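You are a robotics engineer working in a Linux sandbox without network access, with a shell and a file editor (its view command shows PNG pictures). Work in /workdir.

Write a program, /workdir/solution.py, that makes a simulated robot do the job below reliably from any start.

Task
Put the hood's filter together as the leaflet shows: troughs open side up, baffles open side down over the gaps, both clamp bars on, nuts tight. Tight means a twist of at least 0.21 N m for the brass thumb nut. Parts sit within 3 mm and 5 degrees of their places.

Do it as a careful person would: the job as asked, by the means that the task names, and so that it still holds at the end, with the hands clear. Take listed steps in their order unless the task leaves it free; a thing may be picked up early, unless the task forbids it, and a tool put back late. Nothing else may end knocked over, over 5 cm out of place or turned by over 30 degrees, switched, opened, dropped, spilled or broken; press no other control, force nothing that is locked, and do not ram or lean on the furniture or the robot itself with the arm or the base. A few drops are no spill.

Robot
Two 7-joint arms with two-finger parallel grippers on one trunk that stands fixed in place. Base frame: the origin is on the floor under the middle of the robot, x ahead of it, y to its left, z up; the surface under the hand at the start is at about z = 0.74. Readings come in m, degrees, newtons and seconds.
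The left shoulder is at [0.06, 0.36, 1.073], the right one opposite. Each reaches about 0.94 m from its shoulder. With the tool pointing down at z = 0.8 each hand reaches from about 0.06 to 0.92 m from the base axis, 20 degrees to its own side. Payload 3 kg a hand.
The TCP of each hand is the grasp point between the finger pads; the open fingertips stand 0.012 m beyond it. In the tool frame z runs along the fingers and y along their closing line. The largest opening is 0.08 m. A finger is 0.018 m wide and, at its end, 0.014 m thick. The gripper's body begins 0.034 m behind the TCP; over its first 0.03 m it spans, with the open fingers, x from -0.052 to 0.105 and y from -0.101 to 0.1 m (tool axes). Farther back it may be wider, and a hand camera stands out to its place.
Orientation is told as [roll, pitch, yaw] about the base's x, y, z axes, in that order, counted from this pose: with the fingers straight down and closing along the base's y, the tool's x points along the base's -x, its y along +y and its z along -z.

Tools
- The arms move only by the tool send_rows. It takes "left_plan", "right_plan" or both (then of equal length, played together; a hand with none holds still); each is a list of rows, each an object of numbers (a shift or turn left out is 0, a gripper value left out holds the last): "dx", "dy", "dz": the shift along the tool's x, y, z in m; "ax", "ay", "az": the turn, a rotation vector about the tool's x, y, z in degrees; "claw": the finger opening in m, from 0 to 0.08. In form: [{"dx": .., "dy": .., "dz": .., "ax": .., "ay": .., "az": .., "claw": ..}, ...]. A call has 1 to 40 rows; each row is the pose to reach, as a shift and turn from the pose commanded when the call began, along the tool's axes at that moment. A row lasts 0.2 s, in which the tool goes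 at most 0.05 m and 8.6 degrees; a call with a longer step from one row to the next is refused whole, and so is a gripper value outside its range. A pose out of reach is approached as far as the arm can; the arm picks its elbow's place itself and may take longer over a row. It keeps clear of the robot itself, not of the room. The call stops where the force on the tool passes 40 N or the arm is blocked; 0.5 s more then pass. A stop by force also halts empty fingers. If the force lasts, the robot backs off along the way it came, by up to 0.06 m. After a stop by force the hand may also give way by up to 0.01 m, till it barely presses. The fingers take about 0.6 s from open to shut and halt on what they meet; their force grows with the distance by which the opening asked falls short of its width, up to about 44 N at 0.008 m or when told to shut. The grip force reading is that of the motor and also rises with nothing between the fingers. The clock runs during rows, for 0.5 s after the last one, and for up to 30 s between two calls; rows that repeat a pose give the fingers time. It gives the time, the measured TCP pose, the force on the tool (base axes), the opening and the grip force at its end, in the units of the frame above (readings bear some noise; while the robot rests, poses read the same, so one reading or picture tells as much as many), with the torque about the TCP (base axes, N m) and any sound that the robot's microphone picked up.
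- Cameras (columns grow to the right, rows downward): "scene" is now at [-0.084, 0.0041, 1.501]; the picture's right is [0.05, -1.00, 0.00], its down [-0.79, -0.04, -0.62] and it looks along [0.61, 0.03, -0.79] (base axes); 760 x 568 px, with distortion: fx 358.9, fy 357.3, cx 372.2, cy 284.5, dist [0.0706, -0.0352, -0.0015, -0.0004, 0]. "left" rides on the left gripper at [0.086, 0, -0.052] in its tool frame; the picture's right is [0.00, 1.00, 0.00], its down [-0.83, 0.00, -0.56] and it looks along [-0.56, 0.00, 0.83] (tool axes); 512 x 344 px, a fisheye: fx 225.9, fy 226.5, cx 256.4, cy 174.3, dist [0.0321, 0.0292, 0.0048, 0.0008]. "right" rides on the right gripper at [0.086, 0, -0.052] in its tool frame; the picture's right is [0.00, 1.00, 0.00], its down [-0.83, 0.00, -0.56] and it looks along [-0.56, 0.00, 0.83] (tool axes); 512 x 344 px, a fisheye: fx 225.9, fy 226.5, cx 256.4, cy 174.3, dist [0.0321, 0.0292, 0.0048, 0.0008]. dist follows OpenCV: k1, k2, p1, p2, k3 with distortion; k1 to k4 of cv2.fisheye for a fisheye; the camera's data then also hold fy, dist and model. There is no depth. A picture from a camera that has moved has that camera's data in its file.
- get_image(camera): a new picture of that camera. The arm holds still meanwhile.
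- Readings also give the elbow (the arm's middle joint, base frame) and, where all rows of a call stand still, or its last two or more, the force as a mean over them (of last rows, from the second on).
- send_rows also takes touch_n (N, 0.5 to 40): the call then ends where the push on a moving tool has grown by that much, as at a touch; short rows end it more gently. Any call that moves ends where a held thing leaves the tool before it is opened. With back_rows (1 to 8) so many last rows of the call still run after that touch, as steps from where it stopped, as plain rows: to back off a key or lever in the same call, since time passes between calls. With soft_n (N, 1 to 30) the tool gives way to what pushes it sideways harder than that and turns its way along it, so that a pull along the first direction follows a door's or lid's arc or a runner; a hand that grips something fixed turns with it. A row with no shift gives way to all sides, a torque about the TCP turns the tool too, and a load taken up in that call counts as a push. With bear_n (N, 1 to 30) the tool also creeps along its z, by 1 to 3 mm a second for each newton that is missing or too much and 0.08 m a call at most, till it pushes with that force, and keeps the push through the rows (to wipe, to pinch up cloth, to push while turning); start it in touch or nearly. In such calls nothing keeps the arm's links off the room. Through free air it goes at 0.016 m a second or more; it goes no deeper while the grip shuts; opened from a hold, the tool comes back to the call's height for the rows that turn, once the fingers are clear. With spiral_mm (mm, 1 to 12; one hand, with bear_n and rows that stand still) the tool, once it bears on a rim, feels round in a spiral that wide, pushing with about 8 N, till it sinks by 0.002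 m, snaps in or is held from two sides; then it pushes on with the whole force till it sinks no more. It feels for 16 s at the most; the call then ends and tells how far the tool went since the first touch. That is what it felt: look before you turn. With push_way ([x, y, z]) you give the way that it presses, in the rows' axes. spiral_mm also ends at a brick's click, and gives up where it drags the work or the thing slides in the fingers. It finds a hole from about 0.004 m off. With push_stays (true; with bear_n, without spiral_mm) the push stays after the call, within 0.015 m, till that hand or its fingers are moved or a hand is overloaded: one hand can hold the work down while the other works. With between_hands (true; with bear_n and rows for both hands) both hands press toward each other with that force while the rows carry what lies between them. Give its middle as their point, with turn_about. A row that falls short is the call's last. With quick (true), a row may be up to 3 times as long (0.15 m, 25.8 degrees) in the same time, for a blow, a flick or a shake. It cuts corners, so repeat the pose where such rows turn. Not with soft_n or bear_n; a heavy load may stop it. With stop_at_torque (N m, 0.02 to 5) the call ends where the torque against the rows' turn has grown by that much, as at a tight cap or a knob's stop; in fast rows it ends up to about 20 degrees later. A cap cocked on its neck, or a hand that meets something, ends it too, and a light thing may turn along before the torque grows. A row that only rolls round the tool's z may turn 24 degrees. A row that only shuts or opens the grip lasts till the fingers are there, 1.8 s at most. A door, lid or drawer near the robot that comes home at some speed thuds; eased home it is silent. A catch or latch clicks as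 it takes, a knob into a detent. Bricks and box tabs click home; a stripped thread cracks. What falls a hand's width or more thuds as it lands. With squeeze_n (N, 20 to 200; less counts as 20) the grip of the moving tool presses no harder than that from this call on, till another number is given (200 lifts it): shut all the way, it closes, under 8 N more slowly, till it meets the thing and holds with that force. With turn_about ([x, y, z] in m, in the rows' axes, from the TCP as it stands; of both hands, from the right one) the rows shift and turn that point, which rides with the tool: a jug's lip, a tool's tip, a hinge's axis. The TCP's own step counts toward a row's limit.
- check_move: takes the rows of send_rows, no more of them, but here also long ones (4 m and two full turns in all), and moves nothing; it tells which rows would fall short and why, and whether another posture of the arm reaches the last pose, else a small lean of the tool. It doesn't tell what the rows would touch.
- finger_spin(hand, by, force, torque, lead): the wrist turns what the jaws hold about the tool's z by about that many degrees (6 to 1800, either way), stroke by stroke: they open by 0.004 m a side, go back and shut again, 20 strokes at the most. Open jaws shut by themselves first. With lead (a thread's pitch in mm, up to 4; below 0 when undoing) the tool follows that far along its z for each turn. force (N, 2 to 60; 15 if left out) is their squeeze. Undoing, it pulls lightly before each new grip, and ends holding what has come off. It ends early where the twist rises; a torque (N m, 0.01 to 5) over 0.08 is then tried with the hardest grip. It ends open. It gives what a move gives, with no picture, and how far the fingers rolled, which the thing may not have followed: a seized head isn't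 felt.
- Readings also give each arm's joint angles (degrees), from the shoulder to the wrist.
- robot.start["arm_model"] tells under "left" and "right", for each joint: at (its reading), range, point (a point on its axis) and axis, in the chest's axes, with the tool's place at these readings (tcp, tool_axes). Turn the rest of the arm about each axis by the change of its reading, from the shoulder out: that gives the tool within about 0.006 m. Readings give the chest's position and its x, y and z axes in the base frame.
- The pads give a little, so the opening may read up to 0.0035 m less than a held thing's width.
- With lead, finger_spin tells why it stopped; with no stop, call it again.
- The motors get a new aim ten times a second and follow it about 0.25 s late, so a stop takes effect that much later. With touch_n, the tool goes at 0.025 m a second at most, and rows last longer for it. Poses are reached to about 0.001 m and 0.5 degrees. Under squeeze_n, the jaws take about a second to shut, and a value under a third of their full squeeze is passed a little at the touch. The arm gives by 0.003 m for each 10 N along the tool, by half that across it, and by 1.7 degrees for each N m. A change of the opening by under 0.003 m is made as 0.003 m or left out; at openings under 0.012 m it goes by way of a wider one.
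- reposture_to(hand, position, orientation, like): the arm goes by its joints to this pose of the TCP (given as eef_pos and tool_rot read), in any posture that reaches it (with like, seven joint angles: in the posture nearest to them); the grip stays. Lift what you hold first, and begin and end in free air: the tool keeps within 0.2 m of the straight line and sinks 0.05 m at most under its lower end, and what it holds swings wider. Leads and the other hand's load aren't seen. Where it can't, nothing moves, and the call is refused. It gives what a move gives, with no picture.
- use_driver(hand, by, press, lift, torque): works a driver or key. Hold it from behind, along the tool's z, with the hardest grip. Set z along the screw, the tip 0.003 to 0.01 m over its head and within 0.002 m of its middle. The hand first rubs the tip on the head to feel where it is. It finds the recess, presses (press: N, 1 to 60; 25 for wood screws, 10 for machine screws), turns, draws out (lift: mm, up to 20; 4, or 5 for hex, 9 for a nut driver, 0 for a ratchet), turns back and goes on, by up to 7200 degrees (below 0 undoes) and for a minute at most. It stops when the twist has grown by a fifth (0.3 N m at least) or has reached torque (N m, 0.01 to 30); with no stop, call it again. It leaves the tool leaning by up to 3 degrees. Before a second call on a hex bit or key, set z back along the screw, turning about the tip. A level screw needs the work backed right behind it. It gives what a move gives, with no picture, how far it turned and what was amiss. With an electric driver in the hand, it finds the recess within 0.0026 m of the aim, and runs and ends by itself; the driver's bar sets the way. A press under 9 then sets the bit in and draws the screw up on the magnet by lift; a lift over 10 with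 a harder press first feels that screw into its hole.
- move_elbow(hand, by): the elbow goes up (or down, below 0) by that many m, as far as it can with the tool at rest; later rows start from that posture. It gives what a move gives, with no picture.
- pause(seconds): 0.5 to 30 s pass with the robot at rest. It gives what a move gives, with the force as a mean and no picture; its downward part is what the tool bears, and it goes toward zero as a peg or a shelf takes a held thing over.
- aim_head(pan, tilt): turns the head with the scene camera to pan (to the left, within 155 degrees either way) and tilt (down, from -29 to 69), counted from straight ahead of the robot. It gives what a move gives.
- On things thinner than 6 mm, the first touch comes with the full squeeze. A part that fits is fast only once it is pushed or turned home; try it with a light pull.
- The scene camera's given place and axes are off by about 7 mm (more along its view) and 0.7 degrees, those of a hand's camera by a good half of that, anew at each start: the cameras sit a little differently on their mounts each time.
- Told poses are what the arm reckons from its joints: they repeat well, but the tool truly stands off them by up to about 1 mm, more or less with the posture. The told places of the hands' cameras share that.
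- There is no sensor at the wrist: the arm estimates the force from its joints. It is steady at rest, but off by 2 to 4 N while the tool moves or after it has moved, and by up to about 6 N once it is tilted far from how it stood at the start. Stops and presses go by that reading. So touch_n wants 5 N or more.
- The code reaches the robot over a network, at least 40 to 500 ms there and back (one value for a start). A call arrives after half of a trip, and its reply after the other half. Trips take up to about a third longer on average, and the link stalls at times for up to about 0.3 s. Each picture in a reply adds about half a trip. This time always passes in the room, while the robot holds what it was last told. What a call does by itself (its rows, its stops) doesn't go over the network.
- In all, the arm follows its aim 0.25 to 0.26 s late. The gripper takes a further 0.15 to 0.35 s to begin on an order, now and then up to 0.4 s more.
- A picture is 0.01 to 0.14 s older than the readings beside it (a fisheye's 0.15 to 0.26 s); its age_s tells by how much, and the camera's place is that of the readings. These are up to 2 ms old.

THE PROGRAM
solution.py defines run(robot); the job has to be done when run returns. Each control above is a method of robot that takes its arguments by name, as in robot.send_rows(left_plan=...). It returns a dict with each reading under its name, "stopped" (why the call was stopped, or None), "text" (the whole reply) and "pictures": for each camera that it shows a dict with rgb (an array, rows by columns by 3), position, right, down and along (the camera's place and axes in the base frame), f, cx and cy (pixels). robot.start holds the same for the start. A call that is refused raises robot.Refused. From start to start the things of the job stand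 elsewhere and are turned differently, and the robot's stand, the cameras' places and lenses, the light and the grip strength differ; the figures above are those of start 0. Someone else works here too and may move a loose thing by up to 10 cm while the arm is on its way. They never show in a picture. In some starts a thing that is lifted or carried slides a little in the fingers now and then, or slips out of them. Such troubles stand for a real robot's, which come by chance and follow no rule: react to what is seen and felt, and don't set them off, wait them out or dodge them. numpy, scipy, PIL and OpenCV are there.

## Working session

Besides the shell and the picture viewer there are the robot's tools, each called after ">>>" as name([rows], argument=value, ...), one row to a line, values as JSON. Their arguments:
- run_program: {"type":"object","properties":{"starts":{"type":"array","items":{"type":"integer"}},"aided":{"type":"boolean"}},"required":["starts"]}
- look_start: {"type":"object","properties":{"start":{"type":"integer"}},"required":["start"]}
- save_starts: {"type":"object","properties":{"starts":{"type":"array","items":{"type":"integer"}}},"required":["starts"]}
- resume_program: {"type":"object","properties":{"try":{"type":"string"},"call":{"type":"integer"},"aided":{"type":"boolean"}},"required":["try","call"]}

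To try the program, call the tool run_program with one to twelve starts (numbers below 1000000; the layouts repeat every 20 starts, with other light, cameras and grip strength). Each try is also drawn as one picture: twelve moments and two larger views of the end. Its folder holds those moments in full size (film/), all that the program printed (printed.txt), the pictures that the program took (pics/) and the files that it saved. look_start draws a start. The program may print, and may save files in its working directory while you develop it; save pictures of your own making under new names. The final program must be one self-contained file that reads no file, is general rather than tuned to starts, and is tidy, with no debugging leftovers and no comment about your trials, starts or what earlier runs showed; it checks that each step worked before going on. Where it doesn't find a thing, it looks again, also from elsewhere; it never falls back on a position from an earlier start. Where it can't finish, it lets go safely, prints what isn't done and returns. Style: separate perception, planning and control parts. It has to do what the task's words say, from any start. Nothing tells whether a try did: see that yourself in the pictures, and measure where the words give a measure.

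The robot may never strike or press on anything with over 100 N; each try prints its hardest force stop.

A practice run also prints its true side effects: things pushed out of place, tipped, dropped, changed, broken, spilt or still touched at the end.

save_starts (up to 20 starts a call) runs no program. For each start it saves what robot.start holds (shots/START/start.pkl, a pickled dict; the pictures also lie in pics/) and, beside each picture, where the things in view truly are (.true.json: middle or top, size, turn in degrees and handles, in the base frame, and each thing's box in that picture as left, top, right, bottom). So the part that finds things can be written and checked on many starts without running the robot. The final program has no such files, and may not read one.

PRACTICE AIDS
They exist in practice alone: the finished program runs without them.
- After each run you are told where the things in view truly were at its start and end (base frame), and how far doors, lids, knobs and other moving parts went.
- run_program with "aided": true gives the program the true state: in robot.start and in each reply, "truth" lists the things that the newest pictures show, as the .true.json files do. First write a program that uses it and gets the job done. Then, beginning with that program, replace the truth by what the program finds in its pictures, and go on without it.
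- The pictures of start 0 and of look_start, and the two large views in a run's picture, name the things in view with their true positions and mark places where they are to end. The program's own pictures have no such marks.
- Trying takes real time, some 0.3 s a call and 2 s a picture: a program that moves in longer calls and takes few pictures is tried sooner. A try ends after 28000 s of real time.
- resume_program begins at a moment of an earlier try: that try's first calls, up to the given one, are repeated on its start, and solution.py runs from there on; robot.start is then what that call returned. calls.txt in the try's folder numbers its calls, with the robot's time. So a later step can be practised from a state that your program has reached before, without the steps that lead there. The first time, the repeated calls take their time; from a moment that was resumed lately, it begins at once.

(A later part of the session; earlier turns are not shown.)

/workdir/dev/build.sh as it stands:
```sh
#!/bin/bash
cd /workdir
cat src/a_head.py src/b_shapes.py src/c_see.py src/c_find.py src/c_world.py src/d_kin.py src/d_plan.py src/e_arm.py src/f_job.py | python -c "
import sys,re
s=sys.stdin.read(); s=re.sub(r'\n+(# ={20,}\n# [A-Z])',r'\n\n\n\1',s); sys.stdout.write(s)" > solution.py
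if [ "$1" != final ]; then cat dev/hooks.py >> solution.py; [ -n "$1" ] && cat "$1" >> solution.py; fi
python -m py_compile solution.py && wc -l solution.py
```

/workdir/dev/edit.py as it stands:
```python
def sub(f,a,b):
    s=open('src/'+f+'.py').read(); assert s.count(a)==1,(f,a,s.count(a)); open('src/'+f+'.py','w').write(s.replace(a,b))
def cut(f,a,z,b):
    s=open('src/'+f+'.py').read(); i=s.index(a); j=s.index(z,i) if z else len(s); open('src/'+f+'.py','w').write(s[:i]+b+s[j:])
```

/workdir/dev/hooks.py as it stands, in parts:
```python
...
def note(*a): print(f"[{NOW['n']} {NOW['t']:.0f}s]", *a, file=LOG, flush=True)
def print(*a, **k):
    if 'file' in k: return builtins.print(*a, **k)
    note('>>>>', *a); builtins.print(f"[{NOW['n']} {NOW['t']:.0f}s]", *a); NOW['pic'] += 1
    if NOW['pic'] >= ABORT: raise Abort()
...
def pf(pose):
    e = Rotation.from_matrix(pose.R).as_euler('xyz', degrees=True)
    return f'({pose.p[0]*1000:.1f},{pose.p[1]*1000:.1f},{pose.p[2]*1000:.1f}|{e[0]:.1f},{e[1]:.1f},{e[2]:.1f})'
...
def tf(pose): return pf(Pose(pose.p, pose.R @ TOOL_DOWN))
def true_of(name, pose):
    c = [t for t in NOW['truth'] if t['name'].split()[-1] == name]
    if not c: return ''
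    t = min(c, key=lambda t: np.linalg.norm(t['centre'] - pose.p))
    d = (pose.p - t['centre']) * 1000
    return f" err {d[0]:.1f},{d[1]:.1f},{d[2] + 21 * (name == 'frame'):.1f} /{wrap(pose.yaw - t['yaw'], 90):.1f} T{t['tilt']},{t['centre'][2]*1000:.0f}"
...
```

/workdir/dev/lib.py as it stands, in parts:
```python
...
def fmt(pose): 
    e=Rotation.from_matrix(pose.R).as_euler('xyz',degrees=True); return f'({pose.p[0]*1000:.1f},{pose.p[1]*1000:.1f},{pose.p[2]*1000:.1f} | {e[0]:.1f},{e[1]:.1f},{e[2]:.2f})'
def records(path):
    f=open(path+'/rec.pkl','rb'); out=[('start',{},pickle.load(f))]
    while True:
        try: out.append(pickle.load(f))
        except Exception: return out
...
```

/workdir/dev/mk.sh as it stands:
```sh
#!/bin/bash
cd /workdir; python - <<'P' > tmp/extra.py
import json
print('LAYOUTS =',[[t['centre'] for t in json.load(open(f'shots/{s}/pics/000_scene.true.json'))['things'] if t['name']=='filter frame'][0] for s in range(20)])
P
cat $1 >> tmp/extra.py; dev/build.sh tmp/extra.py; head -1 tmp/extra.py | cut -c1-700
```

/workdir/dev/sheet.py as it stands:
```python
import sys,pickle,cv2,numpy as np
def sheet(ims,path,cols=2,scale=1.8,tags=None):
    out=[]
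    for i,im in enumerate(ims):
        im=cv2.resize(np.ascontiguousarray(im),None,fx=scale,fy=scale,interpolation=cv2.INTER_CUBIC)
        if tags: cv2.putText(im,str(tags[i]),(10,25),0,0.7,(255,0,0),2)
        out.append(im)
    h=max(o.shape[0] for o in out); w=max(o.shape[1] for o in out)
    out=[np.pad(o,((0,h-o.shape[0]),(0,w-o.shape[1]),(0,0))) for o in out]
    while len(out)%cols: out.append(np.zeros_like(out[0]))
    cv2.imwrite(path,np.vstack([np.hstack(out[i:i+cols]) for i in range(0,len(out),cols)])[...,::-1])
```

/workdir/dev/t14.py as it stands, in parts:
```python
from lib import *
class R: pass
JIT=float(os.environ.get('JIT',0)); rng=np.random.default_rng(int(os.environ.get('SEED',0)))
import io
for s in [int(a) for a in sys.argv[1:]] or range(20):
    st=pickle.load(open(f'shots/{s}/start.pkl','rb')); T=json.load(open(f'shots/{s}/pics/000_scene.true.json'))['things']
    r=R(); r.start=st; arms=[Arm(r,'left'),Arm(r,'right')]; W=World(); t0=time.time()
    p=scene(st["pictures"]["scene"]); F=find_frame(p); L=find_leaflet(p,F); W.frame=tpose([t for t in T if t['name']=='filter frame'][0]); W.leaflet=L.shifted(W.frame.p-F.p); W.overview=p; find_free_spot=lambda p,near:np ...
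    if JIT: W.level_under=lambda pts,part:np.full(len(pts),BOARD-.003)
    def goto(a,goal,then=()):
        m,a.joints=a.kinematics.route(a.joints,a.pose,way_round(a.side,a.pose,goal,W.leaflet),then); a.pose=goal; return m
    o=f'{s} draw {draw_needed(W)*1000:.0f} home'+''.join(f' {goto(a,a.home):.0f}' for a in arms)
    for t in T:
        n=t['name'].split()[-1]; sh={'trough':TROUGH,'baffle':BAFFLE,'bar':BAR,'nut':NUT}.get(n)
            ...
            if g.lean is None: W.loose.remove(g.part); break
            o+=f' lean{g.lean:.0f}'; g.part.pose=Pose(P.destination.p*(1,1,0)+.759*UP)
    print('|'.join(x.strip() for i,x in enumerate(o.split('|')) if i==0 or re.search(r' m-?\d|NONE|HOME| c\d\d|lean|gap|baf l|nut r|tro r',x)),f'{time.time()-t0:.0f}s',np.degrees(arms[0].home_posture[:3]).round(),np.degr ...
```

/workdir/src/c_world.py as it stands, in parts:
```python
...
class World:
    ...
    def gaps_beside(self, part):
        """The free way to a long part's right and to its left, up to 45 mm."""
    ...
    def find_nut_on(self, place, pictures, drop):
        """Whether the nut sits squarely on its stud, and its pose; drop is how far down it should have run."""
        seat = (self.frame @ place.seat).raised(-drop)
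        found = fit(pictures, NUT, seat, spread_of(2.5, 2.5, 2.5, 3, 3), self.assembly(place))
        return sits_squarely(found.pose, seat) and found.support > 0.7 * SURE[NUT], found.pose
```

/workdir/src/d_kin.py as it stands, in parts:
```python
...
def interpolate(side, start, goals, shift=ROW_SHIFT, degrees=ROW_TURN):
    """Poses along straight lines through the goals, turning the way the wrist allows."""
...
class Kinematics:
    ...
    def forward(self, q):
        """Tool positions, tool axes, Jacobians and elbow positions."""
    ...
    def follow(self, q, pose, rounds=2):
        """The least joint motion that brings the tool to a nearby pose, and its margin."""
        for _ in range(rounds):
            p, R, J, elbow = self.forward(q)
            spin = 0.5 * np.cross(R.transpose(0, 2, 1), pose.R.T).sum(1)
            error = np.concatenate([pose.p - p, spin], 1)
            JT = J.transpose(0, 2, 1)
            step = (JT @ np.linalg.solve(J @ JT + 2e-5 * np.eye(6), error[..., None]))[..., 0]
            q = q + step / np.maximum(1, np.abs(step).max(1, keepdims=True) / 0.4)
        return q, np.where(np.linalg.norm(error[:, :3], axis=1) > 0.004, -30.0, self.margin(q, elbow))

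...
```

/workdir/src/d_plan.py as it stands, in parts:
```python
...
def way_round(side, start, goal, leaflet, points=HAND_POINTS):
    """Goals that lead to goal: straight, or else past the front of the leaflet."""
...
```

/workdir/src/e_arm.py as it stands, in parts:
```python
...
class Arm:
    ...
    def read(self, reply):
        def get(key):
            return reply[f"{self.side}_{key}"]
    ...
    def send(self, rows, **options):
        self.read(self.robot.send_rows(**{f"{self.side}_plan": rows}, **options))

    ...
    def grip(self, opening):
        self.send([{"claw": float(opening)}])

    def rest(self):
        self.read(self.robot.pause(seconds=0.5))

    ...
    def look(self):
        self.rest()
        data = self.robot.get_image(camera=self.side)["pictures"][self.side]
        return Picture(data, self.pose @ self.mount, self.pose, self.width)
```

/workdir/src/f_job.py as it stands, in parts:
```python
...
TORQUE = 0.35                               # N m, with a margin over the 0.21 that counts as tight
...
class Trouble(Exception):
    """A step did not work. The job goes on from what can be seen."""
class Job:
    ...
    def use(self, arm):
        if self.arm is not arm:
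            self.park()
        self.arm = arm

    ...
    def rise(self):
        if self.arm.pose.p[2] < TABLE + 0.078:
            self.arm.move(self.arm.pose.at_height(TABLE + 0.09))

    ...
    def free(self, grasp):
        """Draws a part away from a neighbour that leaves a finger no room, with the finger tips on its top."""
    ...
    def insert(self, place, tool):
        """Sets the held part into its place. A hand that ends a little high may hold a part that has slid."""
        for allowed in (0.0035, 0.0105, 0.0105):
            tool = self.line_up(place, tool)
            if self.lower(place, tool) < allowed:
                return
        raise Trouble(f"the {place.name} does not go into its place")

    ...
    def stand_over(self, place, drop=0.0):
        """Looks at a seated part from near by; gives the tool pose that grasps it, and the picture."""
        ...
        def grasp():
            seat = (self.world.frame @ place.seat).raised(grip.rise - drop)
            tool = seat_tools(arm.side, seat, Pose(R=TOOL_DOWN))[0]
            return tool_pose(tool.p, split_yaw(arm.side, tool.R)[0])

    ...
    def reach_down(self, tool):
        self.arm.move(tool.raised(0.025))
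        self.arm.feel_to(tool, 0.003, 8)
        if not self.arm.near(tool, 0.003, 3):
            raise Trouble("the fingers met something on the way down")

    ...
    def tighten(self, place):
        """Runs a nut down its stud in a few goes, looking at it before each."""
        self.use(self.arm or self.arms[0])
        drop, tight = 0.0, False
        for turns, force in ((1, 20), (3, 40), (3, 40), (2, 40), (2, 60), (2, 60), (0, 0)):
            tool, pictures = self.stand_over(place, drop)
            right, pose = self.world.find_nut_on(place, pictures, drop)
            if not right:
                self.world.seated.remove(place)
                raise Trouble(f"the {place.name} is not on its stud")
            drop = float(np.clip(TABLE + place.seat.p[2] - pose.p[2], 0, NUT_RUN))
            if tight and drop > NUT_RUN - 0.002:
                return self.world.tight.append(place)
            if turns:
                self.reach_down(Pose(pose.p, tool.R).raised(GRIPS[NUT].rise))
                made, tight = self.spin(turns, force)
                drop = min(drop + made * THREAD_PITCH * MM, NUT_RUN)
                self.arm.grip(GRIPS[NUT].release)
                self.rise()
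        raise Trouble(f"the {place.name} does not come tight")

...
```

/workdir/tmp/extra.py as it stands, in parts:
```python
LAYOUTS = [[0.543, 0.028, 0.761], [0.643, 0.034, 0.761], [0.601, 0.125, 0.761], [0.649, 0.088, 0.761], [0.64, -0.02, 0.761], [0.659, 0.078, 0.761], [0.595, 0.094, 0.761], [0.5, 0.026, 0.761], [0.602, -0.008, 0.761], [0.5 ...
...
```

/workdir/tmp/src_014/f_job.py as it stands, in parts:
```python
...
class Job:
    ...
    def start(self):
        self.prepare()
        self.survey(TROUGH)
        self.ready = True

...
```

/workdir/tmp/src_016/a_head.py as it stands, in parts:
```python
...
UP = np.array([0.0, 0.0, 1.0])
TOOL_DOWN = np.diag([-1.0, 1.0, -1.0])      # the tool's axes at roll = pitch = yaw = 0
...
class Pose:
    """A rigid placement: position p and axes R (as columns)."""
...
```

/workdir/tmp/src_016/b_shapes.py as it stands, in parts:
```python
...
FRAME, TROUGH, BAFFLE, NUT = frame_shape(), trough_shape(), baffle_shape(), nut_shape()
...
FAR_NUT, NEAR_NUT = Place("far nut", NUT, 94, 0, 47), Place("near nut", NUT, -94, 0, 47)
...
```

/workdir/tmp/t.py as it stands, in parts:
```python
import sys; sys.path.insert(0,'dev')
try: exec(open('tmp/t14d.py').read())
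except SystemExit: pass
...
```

```bash
cd /workdir; dev/build.sh; cd dev; cat lib.py | head -60; cd ..; timeout 550 python dev/t14.py 0 1 2 3 9
```

```text
1968 solution.py
import sys,pickle,json,time,glob; sys.path.insert(0,'dev')
from sheet import sheet
import os
for f in ('a_head','b_shapes','c_see','c_find','c_world','d_kin','d_plan','e_arm','f_job'):
    if os.path.exists(f'src/{f}.py'): exec(compile(open(f'src/{f}.py').read(),f'src/{f}.py','exec'))
CAM=Pose((0.086,0,-0.052),np.array([[0,1,0],[-.8256,0,-.5643],[-.5643,0,.8256]]).T)
def tool_of(r,side):
    s=r.get('state')
    if s: return Pose(s[side+'_eef_pos'],Rotation.from_euler('xyz',s[side+'_tool_rot'],degrees=True).as_matrix()@TOOL_DOWN),s[side+'_width']
    return told_camera(r['pictures'][side])@CAM.inv(),0.08
def scene(d): return Picture(d,told_camera(d))
def pic(r,side,mount=Pose()):
    if side=='scene': return scene(r['pictures'][side])
    t,w=tool_of(r,side); return Picture(r['pictures'][side],t@CAM@mount,t,w)
def truths(r,n): return [t for t in r['truth'] if t['name'].split()[-1]==n]
def tpose(t):
    n=t['name'].split()[-1]; c=t['centre']
    return Pose.flat(c[0],c[1],TABLE if n=='frame' else c[2],t['yaw']+(0 if n in('bar','nut') else 90))
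def draw(p,items,scale=2,things=(),gamma=.8):
    im=cv2.resize((255*(p.data['rgb']/255.)**gamma).astype(np.uint8),None,fx=scale,fy=scale,interpolation=cv2.INTER_CUBIC)
    for shape,pose in items:
        e=Edges(p,shape,pose,[x for x in things if x[1] is not pose],4)
        if not e.count: continue
        _,w=e.match(np.zeros(6),1.0)
        for u,k in zip(e.at,w): cv2.circle(im,tuple(np.round((u+.5)*scale-.5).astype(int)),1,(0,255,0) if k>.5 else (255,255,0) if k>.2 else (255,0,0),-1)
    return im[::-1,::-1] if p.fisheye else im
def fmt(pose): 
    e=Rotation.from_matrix(pose.R).as_euler('xyz',degrees=True); return f'({pose.p[0]*1000:.1f},{pose.p[1]*1000:.1f},{pose.p[2]*1000:.1f} | {e[0]:.1f},{e[1]:.1f},{e[2]:.2f})'
def records(path):
    f=open(path+'/rec.pkl','rb'); out=[('start',{},pickle.load(f))]
    while True:
        try: out.append(pickle.load(f))
        except Exception: return out
def rpic(R,n,mount=Pose()):
    name,k,r=R[n]; side=k['camera']
    if side=='scene': return scene(r['pictures'][side])
    r['state']=R[n-1][2]; return pic(r,side,mount)
def pose_of(txt):
    a,b=txt.strip('()').split('|'); return Pose(np.array(eval(a))/1000,Rotation.from_euler('xyz',eval(b),degrees=True).as_matrix())
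import re
def mounts(path):
    m=re.findall(r'calibrate mount (\S+)',open(path+'/log.txt').read()); return {'right':pose_of(m[0]),'left':pose_of(m[-1])}
0 draw 4 home 20 20|baf r 92>5 m5,8|nut l -30>-30 c22 lean22|nut l -60>5 m4,5|nut l -30>-30 c22 lean22|nut l -60>5 m4,7 18s [-10. -17. -19.] [-12. -17. -18.]
1 draw 5 home 20 20|baf r 95>0 HOME-30|bar l -92>-90 HOME-30 3s [ -8. -17. -22.] [-10. -17. -20.]
2 draw -19 home 20 16|baf l -82>-7|baf r -9>-7 HOME-30 6s [-14. -16. -15.] [  3. -19. -33.]
3 draw -3 home 20 20|baf r 89>3 c9 HOME-30|baf r 88>3 HOME-30|bar l -93>-87 HOME-30|nut l 0>-70 c20 lean38|nut l -30>3 HOME-30|nut l 0>-70 c20 lean38 4s [-11. -17. -18.] [ -9. -17. -21.]
9 draw -24 home 20 16|nut l -30>-30 c22 lean22|nut l -30>-30 c22 lean22|nut l -30>-30 c22 lean22 5s [-12. -16. -17.] [  4. -19. -33.]
```

```bash
cd /workdir; sed -e 's/m=goto(a,a.home); o+=f. HOME{m:.0f}. if m<3 else ../q0,p0=a.joints,a.pose; m=goto(a,a.home); o+=f" HOME{m:.0f}" if m<3 else ""; m<3 and dbg(a,q0,p0)/' dev/t14.py > tmp/t14b.py
python - <<'P'
s=open('tmp/t14b.py').read()
s=s.replace("import io","""import io
def dbg(a,q,p):
    K=a.kinematics
    print('DBG',a.side,fmt(Pose(p.p,p.R@TOOL_DOWN)),np.degrees(q).round())
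    P,Rr,_,_=K.forward(q[None]); print('   fk',fmt(Pose(P[0],Rr[0]@TOOL_DOWN)))
    poses=interpolate(a.side,p,way_round(a.side,p,a.home,W.leaflet))
    leg=K.leg(q,p,poses,[],True); print('   leg',len(poses),len(leg.swing),len(leg.way),len(leg.rest),leg.margin)
    for x in poses:
        q,m=K.follow(q[None],x); q=q[0]; print('    ',np.degrees(q).round(),m.round(1))
""").replace("from lib import *","import sys; sys.path.insert(0,'dev')\nfrom lib import *")
open('tmp/t14b.py','w').write(s)
P
python tmp/t14b.py 1 | head -60
```

```text
DBG right (630.6,124.0,825.5 | 0.0,0.0,0.00) [42. 53. -3. 73.  3. 53. 39.]
   fk (630.6,124.0,825.5 | 0.0,0.0,0.00)
   leg 17 0 17 0 -30.0
     [41. 46. -3. 86.  3. 48. 37.] [-30.]
     [39. 39. -3. 96.  3. 45. 35.] [29.7]
     [ 38.  33.  -4. 105.   3.  42.  32.] [34.8]
     [ 36.  28.  -4. 113.   3.  39.  30.] [39.1]
     [ 34.  22.  -5. 120.   3.  37.  27.] [42.8]
     [ 32.  17.  -6. 127.   3.  36.  24.] [44.2]
     [ 30.  13.  -7. 132.   3.  35.  21.] [38.5]
     [ 28.   8.  -9. 138.   2.  35.  17.] [33.5]
     [ 26.   3. -11. 142.   1.  35.  14.] [29.]
     [ 23.  -1. -13. 146.  -0.  35.  11.] [25.3]
     [ 21.  -5. -16. 149.  -2.  36.   7.] [22.3]
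     [ 18.  -9. -18. 151.  -5.  37.   3.] [20.]
     [ 15. -12. -21. 152.  -7.  39.  -0.] [18.5]
     [ 12. -15. -24. 153.  -9.  41.  -4.] [17.8]
     [  9. -17. -27. 153. -11.  43.  -9.] [18.]
     [  6. -18. -30. 152. -13.  45. -14.] [19.]
     [  4. -19. -34. 150. -14.  46. -18.] [20.7]
DBG left (737.0,34.0,839.0 | 0.0,0.0,-90.00) [ 24.  53.   3.  72.  -3.  55. -63.]
   fk (736.9,34.0,839.0 | 0.0,-0.0,-90.00)
   leg 15 0 15 0 -30.0
     [ 23.  45.   2.  85.  -2.  50. -59.] [-30.]
     [ 22.  38.   0.  95.  -0.  47. -56.] [30.2]
     [ 21.  33.  -1. 104.   1.  44. -53.] [35.2]
     [ 20.  27.  -2. 112.   2.  41. -50.] [39.5]
     [ 19.  22.  -4. 118.   2.  40. -47.] [43.2]
     [ 18.  17.  -6. 125.   3.  39. -44.] [46.3]
     [ 17.  12.  -8. 130.   3.  38. -41.] [40.9]
     [ 16.   8. -10. 135.   2.  38. -38.] [36.]
     [ 14.   3. -13. 139.   1.  38. -36.] [31.7]
     [ 12.  -1. -15. 143.  -1.  38. -33.] [28.1]
     [ 10.  -5. -17. 146.  -3.  39. -30.] [25.1]
     [  7.  -9. -20. 148.  -5.  41. -27.] [22.8]
     [  3. -12. -22. 150.  -7.  42. -25.] [21.3]
     [ -0. -15. -24. 150.  -9.  44. -23.] [20.6]
     [ -4. -17. -26. 150. -10.  46. -21.] [20.6]
1 draw 5 home 20 20|baf r 95>0 HOME-30|bar l -92>-90 HOME-30 2s [ -8. -17. -22.] [-10. -17. -20.]
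```

```bash
cd /workdir; python - <<'P'
import sys; sys.path.insert(0,'dev')
from edit import *
sub('d_kin',"axis=1) > 0.004, -30.0","axis=1) > 0.012, -30.0")
P
sed -e "s/o+=f' lean{g.lean:.0f}'/o+=f' lean{g.lean:.0f} {g.tool.p.round(2)} to {P.destination.p.round(2)} cost {P.cost:.0f}'/" dev/t14.py > dev/t14c.py; python dev/t14c.py 0 1 9 13
```

```text
0 draw 4 home 20 20|baf r 92>5 m5,8|nut l -30>-30 c22 lean22 [0.34 0.39 0.77] to [0.35 0.33 0.77] cost 28|nut l -60>5 m4,4|nut l -30>-30 c22 lean22 [0.34 0.45 0.77] to [0.35 0.33 0.77] cost 28|nut l -60>5 m4,7 12s [-10. -17. -19.] [-12. -17. -18.]
1 draw 5 home 20 20 2s [ -8. -17. -22.] [-10. -17. -20.]
9 draw -24 home 20 16|nut l -30>-30 c22 lean22 [0.3  0.28 0.77] to [0.35 0.34 0.77] cost 27|nut l -30>-30 c22 lean22 [0.35 0.34 0.77] to [0.35 0.34 0.77] cost 27|nut l -30>-30 c22 lean22 [0.35 0.34 0.77] to [0.35 0.34 0.77] cost 27 7s [-12. -16. -17.] [  4. -19. -33.]
13 draw -21 home 17 20|baf l -88>-7|bar r 89>83 m4,5 c9|nut l -30>-30 c22 lean22 [0.32 0.37 0.77] to [0.52 0.27 0.77] cost 27|nut l -30>-30 c23 lean34 [0.26 0.35 0.77] to [0.52 0.26 0.77] cost 29 12s [-10. -17. -19.] [-11. -16. -18.]
```

```bash
cd /workdir; python - <<'P'
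import cv2,numpy as np
ims=[cv2.imread(f'shots/{s}/pics/000_scene.png')[100:520] for s in (0,9,7,10)]
cv2.imwrite('tmp/a.png',np.vstack([np.hstack(ims[:2]),np.hstack(ims[2:])]))
P
```

```text
(no output)
```

View /workdir/tmp/a.png

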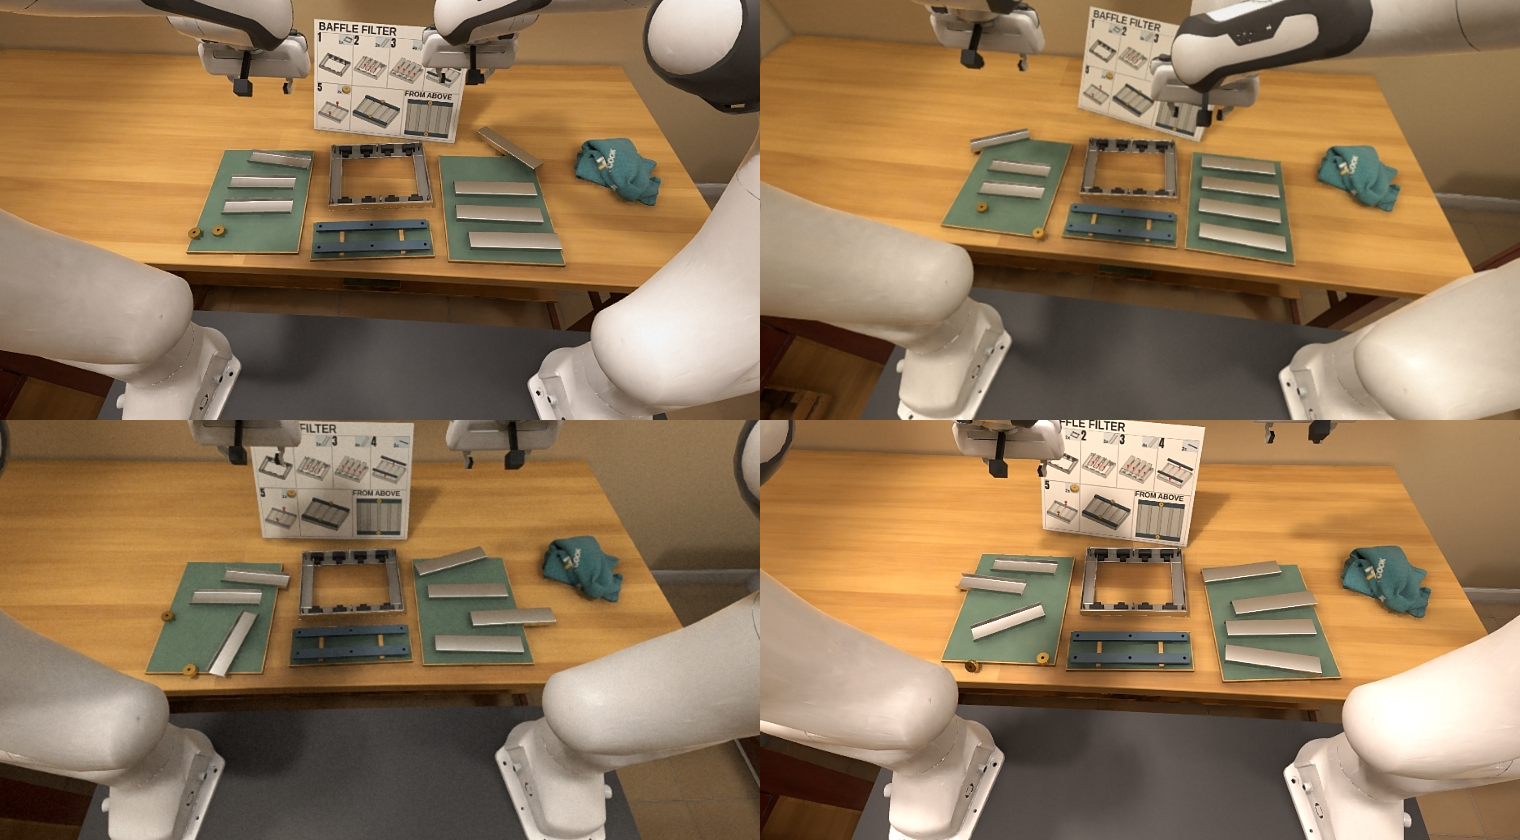

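```bash
cd /workdir; sed -i 's/find_free_spot=lambda p,near:np.r_\[near,BOARD\]/sys.modules["lib"].find_free_spot=lambda p,near:np.r_[near[:2],BOARD]/' dev/t14.py; rm dev/t14c.py; (python dev/t14.py 0 1 2 3 4 5 6 7 8 9 > tmp/p1.txt & python dev/t14.py 10 11 12 13 14 15 16 17 18 19 > tmp/p2.txt; wait); cat tmp/p1.txt tmp/p2.txt | cut -c1-260
```

```text
0 draw 4 home 20 20|baf r 92>5 m5,8|nut l -30>-30 c22 lean22|nut l -30>-30 c22 lean22 6s [-10. -17. -19.] [-12. -17. -18.]
1 draw 5 home 20 20 2s [ -8. -17. -22.] [-10. -17. -20.]
2 draw -19 home 20 16|baf l -82>-7 5s [-14. -16. -15.] [  3. -19. -33.]
3 draw -3 home 20 20|nut l 0>0 c20 lean38|nut l 0>0 c20 lean38 4s [-11. -17. -18.] [ -9. -17. -21.]
4 draw 15 home 17 18|nut r 30>0 9s [-10. -17. -20.] [ -8. -17. -22.]
5 draw 10 home 20 20|baf r 54>-2 c14 5s [-11. -17. -19.] [ -6. -17. -23.]
6 draw 6 home 19 17 4s [-11. -17. -19.] [  3. -18. -32.]
7 draw -4 home 20 20|baf l -92>2|bar l -88>-88 m4,6|nut l -30>-30 c23 lean34 12s [-11. -17. -18.] [-11. -17. -19.]
8 draw -27 home 19 19 4s [ -3. -17. -26.] [ -7. -17. -22.]
9 draw -24 home 20 16|nut l -30>-30 c22 lean22 4s [-12. -16. -17.] [  4. -19. -33.]
10 draw 10 home 20 20|tro l -63>2 m6,9|baf l -96>2|bar l -88>-88 m3,7|nut l -30>-30 c22 lean22|nut l 0>0 c23 lean38 10s [-12. -17. -18.] [-12. -17. -17.]
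11 draw -18 home 20 19 2s [-12. -17. -18.] [-10. -17. -20.]
12 draw -0 home 20 19 2s [-12. -16. -18.] [-10. -17. -19.]
13 draw -21 home 17 20|baf l -88>-7|bar r 89>83 m4,5 c9|nut l -30>-30 c22 lean22|nut l -30>-30 c23 lean34 9s [-10. -17. -19.] [-11. -16. -18.]
14 draw 7 home 15 20|baf l -92>0|nut l 0>0 c22 lean22|nut l 0>0 c57 lean38 8s [-11. -17. -19.] [ -9. -17. -20.]
15 draw -8 home 20 19 2s [-11. -17. -19.] [ -1. -18. -29.]
16 draw 31 home 17 18 2s [ -9. -17. -21.] [ -3. -17. -26.]
17 draw 14 home 20 21|baf l -91>-3 c14|nut l 0>0 c20 lean38|nut l -30>-30 c23 lean34 9s [-18. -16. -11.] [ 10. -20. -40.]
18 draw 10 home 20 20|baf r 88>0 m4,7|nut l -30>0 m5,7 3s [-10. -17. -20.] [-12. -16. -17.]
19 draw 6 home 17 20|baf l -86>3|nut l -30>-30 c22 lean22 4s [ -2. -18. -28.] [-12. -17. -17.]
```

```bash
cd /workdir; ls runs | tr '\n' ' '; echo; grep -l TQ runs/*/log.txt runs/*/*/log.txt 2>/dev/null; cat dev/lg.sh dev/resume.py; cat dev/t32.py
```

```text
002_start0 003_start0 004_start0 005_start0 006_start0 007_start0 008_start10 008_start14 008_start17 008_start3 009_start5 010_start0 010_start1 011_start0 011_start16 012_start16 013_start0 013_start13 013_start16 013_start3 014_start0 014_start1 014_start13 014_start16 014_start3 014_start4 015_start13 016_start0 016_start1 016_start10 016_start12 016_start14 016_start16 016_start17 016_start3 016_start5 016_start6 016_start7 016_start8 
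#!/bin/bash
# usage: lg.sh run from to [exclude regex]
awk -v a=${2:-0} -v b=${3:-99999} '{n=substr($1,2)+0; if(n>=a&&n<=b) print}' /workdir/runs/$1/log.txt | grep -v "${4:-zzzz}" | sed 's/locate_held/held/; s/locate_part/loc/; s/track_frame True/fr/; s/plan_pick/plan/; s/ [0-9]*s\]/]/; s/\b0\.\([0-9]\)/.\1/g' | cut -c1-${W:-190}
# usage: resume.py run call [extra.py]  -> builds solution.py with the last state saved at or before that call
import sys,pickle,subprocess,numpy as np
run,call=sys.argv[1],int(sys.argv[2])
s=[eval(l.split(' ',1)[1]) for l in open(f'runs/{run}/states.txt') if int(l.split()[0])<=call][-1]
s['n']=call; s['arm_model']=pickle.load(open(f'runs/{run}/rec.pkl','rb'))['arm_model']
refused=sum('REFUSED' in l and int(l[1:].split()[0])<=call for l in open(f'runs/{run}/log.txt'))
def plain(o): return {k:plain(v) for k,v in o.items()} if isinstance(o,dict) else o.tolist() if isinstance(o,np.ndarray) else o
open('tmp/state.py','w').write(f'STATE = {plain(s)!r}\n'+''.join(open(f).read() for f in sys.argv[3:]))
subprocess.run(['dev/build.sh','tmp/state.py']); print('resume at call',call-refused)
from lib import *
for d in sys.argv[1:]:
    R=records('runs/'+d); print(d)
    for n,(name,k,r) in enumerate(R):
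        if name=='finger_spin':
            s=k['hand']; p=R[n-1][2]
            extra=[l for l in r['text'].split('\n') if not re.match(r'(left|right|chest|head|t:)',l)]
            print(n,k['by'],'dt %.0f'%(r['t']-p['t']),'z',p[s+'_eef_pos'][2],r[s+'_eef_pos'][2],'yaw',p[s+'_tool_rot'][2],r[s+'_tool_rot'][2],'w',r[s+'_width'],r['stopped'],extra,r[s+'_torque'])
```

```bash
cd /workdir; python dev/t32.py 016_start10 016_start16 016_start0 | cut -c1-420; ls runs/016_start10; cat runs/016_start10/printed.txt | cut -c1-200
```

```text
016_start10
430 360 dt 28 z 0.797 0.7956 yaw 0.4 0.8 w 0.0412 None ['fingers rolled: 360.0', 'strokes: 4'] [-0.19, 0.1, -0.02]
441 1080 dt 64 z 0.7954 0.7935 yaw 0.6 -89.5 w 0.0412 None ['fingers rolled: 990.0', 'strokes: 7'] [-0.05, -0.14, -0.06]
452 1080 dt 66 z 0.7931 0.7922 yaw 0.9 -89.0 w 0.0425 None ['fingers rolled: 990.0', 'strokes: 7'] [-0.21, -0.1, -0.02]
463 720 dt 66 z 0.7915 0.7932 yaw 1.0 32.4 w 0.0425 None ['fingers rolled: 689.0', 'strokes: 7'] [0.05, -0.05, -0.04]
474 720 dt 78 z 0.7906 0.7902 yaw -0.4 -176.9 w 0.0431 None ['fingers rolled: 528.0', 'strokes: 9'] [-0.13, 0.21, -0.03]
486 720 dt 72 z 0.7901 0.7917 yaw -0.9 149.7 w 0.0428 None ['fingers rolled: 629.0', 'strokes: 8'] [-0.03, 0.06, 0.03]
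503 360 dt 39 z 0.7909 0.7921 yaw -1.4 28.3 w 0.0425 the twist at the wrist rose to the torque asked for ['fingers rolled: 190.0', 'strokes: 5', 'stopped: the twist at the wrist rose to the torque asked for'] [0.12, -0.02, 0.02]
589 360 dt 19 z 0.7967 0.7956 yaw -3.2 176.7 w 0.0412 None ['fingers rolled: 360.0', 'strokes: 3'] [-0.2, 0.07, -0.02]
601 1080 dt 66 z 0.7967 0.7938 yaw -3.1 176.3 w 0.0412 None ['fingers rolled: 1080.0', 'strokes: 7'] [0.06, -0.13, -0.01]
614 1080 dt 67 z 0.792 0.7904 yaw -3.6 70.7 w 0.0412 None ['fingers rolled: 990.0', 'strokes: 8'] [-0.21, -0.23, 0.14]
016_start16
016_start0
805 360 dt 22 z 0.7966 0.7948 yaw 6.2 -174.0 w 0.0426 None ['fingers rolled: 360.0', 'strokes: 3'] [-0.28, 0.1, 0.04]
817 1080 dt 67 z 0.795 0.7929 yaw 6.2 -174.2 w 0.0409 None ['fingers rolled: 1080.0', 'strokes: 7'] [-0.1, 0.02, -0.14]
829 1080 dt 53 z 0.7923 0.7896 yaw 6.3 174.6 w 0.0409 the twist at the wrist rose to the torque asked for ['fingers rolled: 779.0', 'strokes: 6', 'stopped: the twist at the wrist rose to the torque asked for'] [-0.3, -0.11, -0.08]
calls.txt
film
film.png
log.txt
pics
printed.txt
rec.pkl
solution.py
states.txt
[232 376s] Trying again: the baffle slipped out of the fingers.
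[494 1112s] Trying again: the far nut does not come tight.
[525 1192s] Trying again: the fingers do not get down beside the nut.
[684 1532s] Trying again: the hand does not get over the near nut.
[748 1586s] Trying again: the hand does not get over the near nut.
[812 1639s] Trying again: the hand does not get over the near nut.
[876 1692s] Trying again: the hand does not get over the near nut.
[940 1745s] Trying again: the hand does not get over the near nut.
```

```bash
cd /workdir; for d in runs/01[3-6]*; do echo $d $(stat -c %y $d/solution.py | cut -c12-19) $(stat -c %y $d/log.txt | cut -c12-19) $(tail -1 $d/calls.txt | cut -c1-40); done; W=230 dev/lg.sh 016_start10 425 505 'fell short\|\] fr '
```

```text
runs/013_start0 01:51:34 02:39:40 623 1080.3 s send_rows
runs/013_start13 01:51:34 02:04:43 236 375.8 s send_rows
runs/013_start16 01:51:34 02:27:24 458 805.8 s send_rows
runs/013_start3 01:51:34 02:23:04 410 723.2 s send_rows
runs/014_start0 03:16:07 03:36:06 382 576.8 s send_rows
runs/014_start1 03:16:49 03:22:24 108 163.6 s get_image
runs/014_start13 03:16:07 04:03:41 575 1186.7 s send_rows
runs/014_start16 03:16:49 03:59:50 494 1138.0 s get_image
runs/014_start3 03:16:07 03:35:59 356 553.9 s get_image
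runs/014_start4 03:16:08 03:53:33 487 965.9 s get_image
runs/015_start13 04:14:11 04:39:59 474 843.8 s send_rows
runs/016_start0 04:51:21 05:47:07 852 1404.8 s send_rows
runs/016_start1 04:51:26 05:21:20 514 887.8 s send_rows
runs/016_start10 04:51:25 05:56:07 936 1745.4 s get_image
runs/016_start12 04:49:52 05:39:29 840 1419.6 s send_rows
runs/016_start14 04:51:26 04:59:50 128 243.9 s get_image
runs/016_start16 04:50:36 05:00:17 161 281.5 s send_rows
runs/016_start17 04:50:36 05:31:57 531 1079.0 s send_rows
runs/016_start3 04:49:50 05:41:12 654 1283.8 s send_rows
runs/016_start5 04:49:52 05:28:31 525 1153.1 s send_rows
runs/016_start6 04:50:35 05:24:16 555 943.0 s send_rows
runs/016_start7 04:50:32 05:15:04 472 648.8 s get_image
runs/016_start8 04:49:52 05:35:25 758 1279.2 s send_rows
[427] fr n2 (494.9,40.3,740.3|-.3,-.6,.6) sup .80|.80|.78/296 err .9,.3,.3 /-.4 T0,761
[427] find_nut_on far nut True (-.5,-.9,.5,.4,2.0,.0) drop .0 sup .70|.65|.71/78 err -.1,-.4,1.9 /-19.4 T0,787
[430]    finger_spin fingers rolled: 360.0 / strokes: 4
[431] grip .038 -> .0384 at (588.3,40.4,795.6|-.1,.5,.8)
[435] fr n1 (495.0,40.1,740.0|-.1,-.5,.7) sup .80|.80|.78/303 err 1.0,.1,-.0 /-.3 T0,761
[438] fr n2 (494.9,40.2,739.9|-.1,-.6,.7) sup .81|.82|.80/298 err .9,.2,-.1 /-.3 T0,761
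[438] find_nut_on far nut True (.1,-.4,-.8,.2,1.5,-.0) drop 1.0 sup .71|.66|.69/77 err .4,-.0,1.1 /-19.3 T0,786
[441]    finger_spin fingers rolled: 990.0 / strokes: 7
[442] grip .038 -> .0384 at (589.0,40.8,793.5|.1,-.2,-89.5)
[446] fr n1 (495.7,40.1,740.1|-.1,-.5,.6) sup .80|.80|.78/297 err .7,.1,.1 /-.4 T0,761
[449] fr n2 (495.0,40.2,740.1|-.1,-.6,.6) sup .80|.82|.79/293 err .0,.2,.1 /-.4 T0,761
[449] find_nut_on far nut True (-.0,-.2,-3.3,1.0,1.8,-.0) drop 2.8 sup .69|.63|.67/77 err -.5,.1,.7 /-18.4 T0,784
[452]    finger_spin fingers rolled: 990.0 / strokes: 7
[453] grip .038 -> .0384 at (589.9,41.0,792.3|.5,-.6,-89.0)
[457] fr n1 (496.4,40.3,740.1|-.0,-.4,.6) sup .78|.78|.73/284 err .4,.3,.1 /-.4 T0,761
[460] fr n2 (496.1,40.3,740.0|-.0,-.5,.6) sup .80|.82|.77/291 err .1,.3,.0 /-.4 T0,761
[460] find_nut_on far nut True (-.2,-.3,-5.6,-.8,1.8,.0) drop 5.0 sup .70|.61|.71/78 err .5,-.9,1.2 /35.6 T0,781
[463]    finger_spin fingers rolled: 689.0 / strokes: 7
[464] grip .038 -> .0384 at (590.4,39.7,793.2|.2,.5,32.4)
[468] fr n1 (496.5,40.7,740.0|-.1,-.4,-.5) sup .79|.79|.76/278 err .5,-.3,.0 /-.5 T0,761
[471] fr n2 (496.3,40.8,740.0|-.1,-.5,-.5) sup .79|.80|.77/285 err .3,-.2,-.0 /-.5 T0,761
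[471] find_nut_on far nut True (-.1,-.5,-5.9,-.3,1.8,.0) drop 6.0 sup .70|.64|.70/78 err -.1,-.5,.9 /38.5 T0,781
[474]    finger_spin fingers rolled: 528.0 / strokes: 9
[475] grip .038 -> .0381 at (590.3,40.1,790.2|.0,-.3,-176.9)
[480] fr n1 (497.0,42.0,740.0|-.0,-.4,-.9) sup .78|.78|.74/276 err .0,.0,.0 /.1 T0,761
[483] fr n2 (497.0,42.0,740.0|-.1,-.5,-.9) sup .80|.81|.78/285 err .0,-.0,-.0 /.1 T0,761
[483] find_nut_on far nut True (.2,-.6,-6.1,-1.1,1.8,-.0) drop 6.0 sup .72|.68|.70/78 err .8,-1.0,.7 /40.1 T0,781
[486]    finger_spin fingers rolled: 629.0 / strokes: 8
[487] grip .038 -> .0378 at (590.1,39.2,791.6|.0,.2,149.7)
[491] fr n1 (497.2,41.9,740.1|-.1,-.4,-1.5) sup .78|.78|.74/286 err .2,-.1,.1 /-.5 T0,761
[494] fr n2 (497.0,41.9,740.0|-.1,-.5,-1.5) sup .78|.78|.75/290 err -.0,-.1,.0 /-.5 T0,761
[494] find_nut_on far nut True (-.1,-.4,-5.8,.3,1.7,-.0) drop 6.0 sup .70|.62|.70/78 err .5,-.8,.9 /41.5 T0,781
[494] >>>> Trying again: the far nut does not come tight.
[494] ==== far nut
[497] fr n1 (497.8,41.8,740.0|-.0,-.3,-1.3) sup .76|.76|.71/306 err .8,-.2,.0 /-.3 T0,761
[500] fr n2 (497.2,42.2,740.0|-.2,-.5,-1.5) sup .79|.80|.75/297 err .2,.2,.0 /-.5 T0,761
[500] find_nut_on far nut True (-.8,-.6,-5.3,-.2,1.8,-.0) drop .0 sup .69|.61|.65/78 err .0,-.7,1.6 /41.5 T0,781
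[503]    finger_spin fingers rolled: 190.0 / strokes: 5 / stopped: the twist at the wrist rose to the torque asked for
[504] grip .038 -> .0384 at (589.8,37.6,792.1|.0,-.2,28.3)
```

```bash
cd /workdir; cp dev/x_batch.py dev/x_drops.py; cat > dev/x_batch.py <<'P'
import os
ABORT = 14
def layout(job):
    f = [t for t in job.robot.start['truth'] if t['name'] == 'filter frame'][0]
    return min(range(20), key=lambda i: np.linalg.norm(np.array(LAYOUTS[i]) - f['centre']))
def force_free(job):
    done, old = set(), Job.take
    def take(job, grasp):
        part = grasp.part
        if part.shape is NUT or part.shape.name in done: return old(job, grasp)
        done.add(part.shape.name); real = job.world.gaps_beside(part); note('FORCED FREE', real, pf(part.pose), true_of(part.shape.name, part.pose))
        job.world.gaps_beside = lambda p: (0.005, 0.035) if real[1] > real[0] else (0.035, 0.005)
        job.world.failures.append((job.arm.side, grasp.tool)); job.free(grasp); del job.world.gaps_beside
        note('after', tf(job.arm.pose), job.arm.stopped); job.arm.look(); note('FREED', true_of(part.shape.name, part.pose))
        raise Trouble('forced free')
    Job.take = take
def torque_test(job, place, first):
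    job.use(job.arm or job.arms[0]); arm, robot = job.arm, job.robot
    def truth():
        t = robot.get_image(camera=arm.side)['truth']
        f = [x['yaw'] for x in t if x['name'].endswith('frame')]
        n = [x['yaw'] for x in t if x['name'].endswith('nut') and np.linalg.norm(x['centre'] - arm.pose.p) < .05]
        return f'frame {f} nut {n} rel {n[0] - f[0]:.1f}' if f and n else f'{f} {n}'
    def say(tag, look=False):
        r = arm.reply
        note('TQ', tag, 'yaw', r[arm.side + '_tool_rot'][2], 'T', r[arm.side + '_torque'][2], 'G', r[arm.side + '_grip_force'], 'STOP' if r['stopped'] else '', truth() if look else '')
    def over():
        job.rise(); tool, pics = job.stand_over(place, 0.006)
        ok, pose = job.world.find_nut_on(place, pics, 0.006)
        job.reach_down(Pose(pose.p + 0.0085 * UP, tool.R))
    def steps():
        for k in range(3): arm.send([{'az': 0.5}]); say('free')
        arm.send([{'claw': 0.0}], squeeze_n=200); say('gripped', True)
        for k in range(10): arm.send([{'az': 0.4}]); say('step', k % 2)
        arm.rest(); say('rest'); arm.rest(); say('rest')
        for k in range(2): arm.send([{'az': 1.0 * (j + 1)} for j in range(5)]); say('5deg', True)
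        arm.grip(0.038); say('open', True)
    def ladder():
        for t in (0.15, 0.2, 0.25, 0.3, 0.35, 0.42, 0.5):
            arm.send([{'az': 1.0}]); arm.send([{'claw': 0.0}], squeeze_n=200); y = arm.reply[arm.side + '_tool_rot'][2]
            arm.send([{'az': 0.5 * (j + 1)} for j in range(20)], stop_at_torque=t); say(f'ladder {t} from {y}', True); stopped = arm.stopped
            arm.grip(0.038)
            if not stopped: break
    over(); say('begin ' + place.name, True)
    (steps if first else ladder)(); over(); (ladder if first else steps)(); job.rise()
_tighten = Job.tighten
def tighten(job, place):
    try: _tighten(job, place)
    except Trouble as e:
        if 'come tight' not in str(e): raise
        note('NOT TIGHT, accepted'); job.world.tight.append(place)
    torque_test(job, place, place is FAR_NUT)
Job.tighten = tighten
_run = Job.run
def batch(job):
    global TORQUE
    k = layout(job); TORQUE = 0.25 if k in (3, 9, 14, 18) else 0.3 if k in (10, 7, 17, 4) else 0.35
    note('layout', k, TORQUE)
    if k in (16, 4, 9): force_free(job)
    _run(job)
Job.run = batch
P
python - <<'P'
import sys; sys.path.insert(0,'dev')
from edit import *
sub('f_job',"((1, 20), (3, 40), (3, 40), (2, 40), (2, 60), (2, 60), (0, 0))","((1, 20), (3, 40), (3, 40), (1, 60), (1, 60), (0, 0))")
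P
dev/mk.sh dev/x_batch.py | cut -c1-100
```

```text
2030 solution.py
LAYOUTS = [[0.543, 0.028, 0.761], [0.643, 0.034, 0.761], [0.601, 0.125, 0.761], [0.649, 0.088, 0.761
```

```bash
cd /workdir; sed -i 's/, squeeze_n=200//g' dev/x_batch.py; dev/mk.sh dev/x_batch.py | cut -c1-50; python - <<'P'
import sys; sys.path.insert(0,'dev')
from lib import *
R=records('runs/016_start10')
print([ (n,r['left_grip_force']) for n,(name,k,r) in enumerate(R) if name=='send_rows' and r!='refused' and k.get('left_plan')==[{'claw':0.0}]])
P
```

```text
2030 solution.py
LAYOUTS = [[0.543, 0.028, 0.761], [0.643, 0.034, 0
[(41, 19.7), (77, 20.3), (110, 20.3), (283, 19.5), (367, 20.3), (541, 19.7), (565, 20.0)]
```

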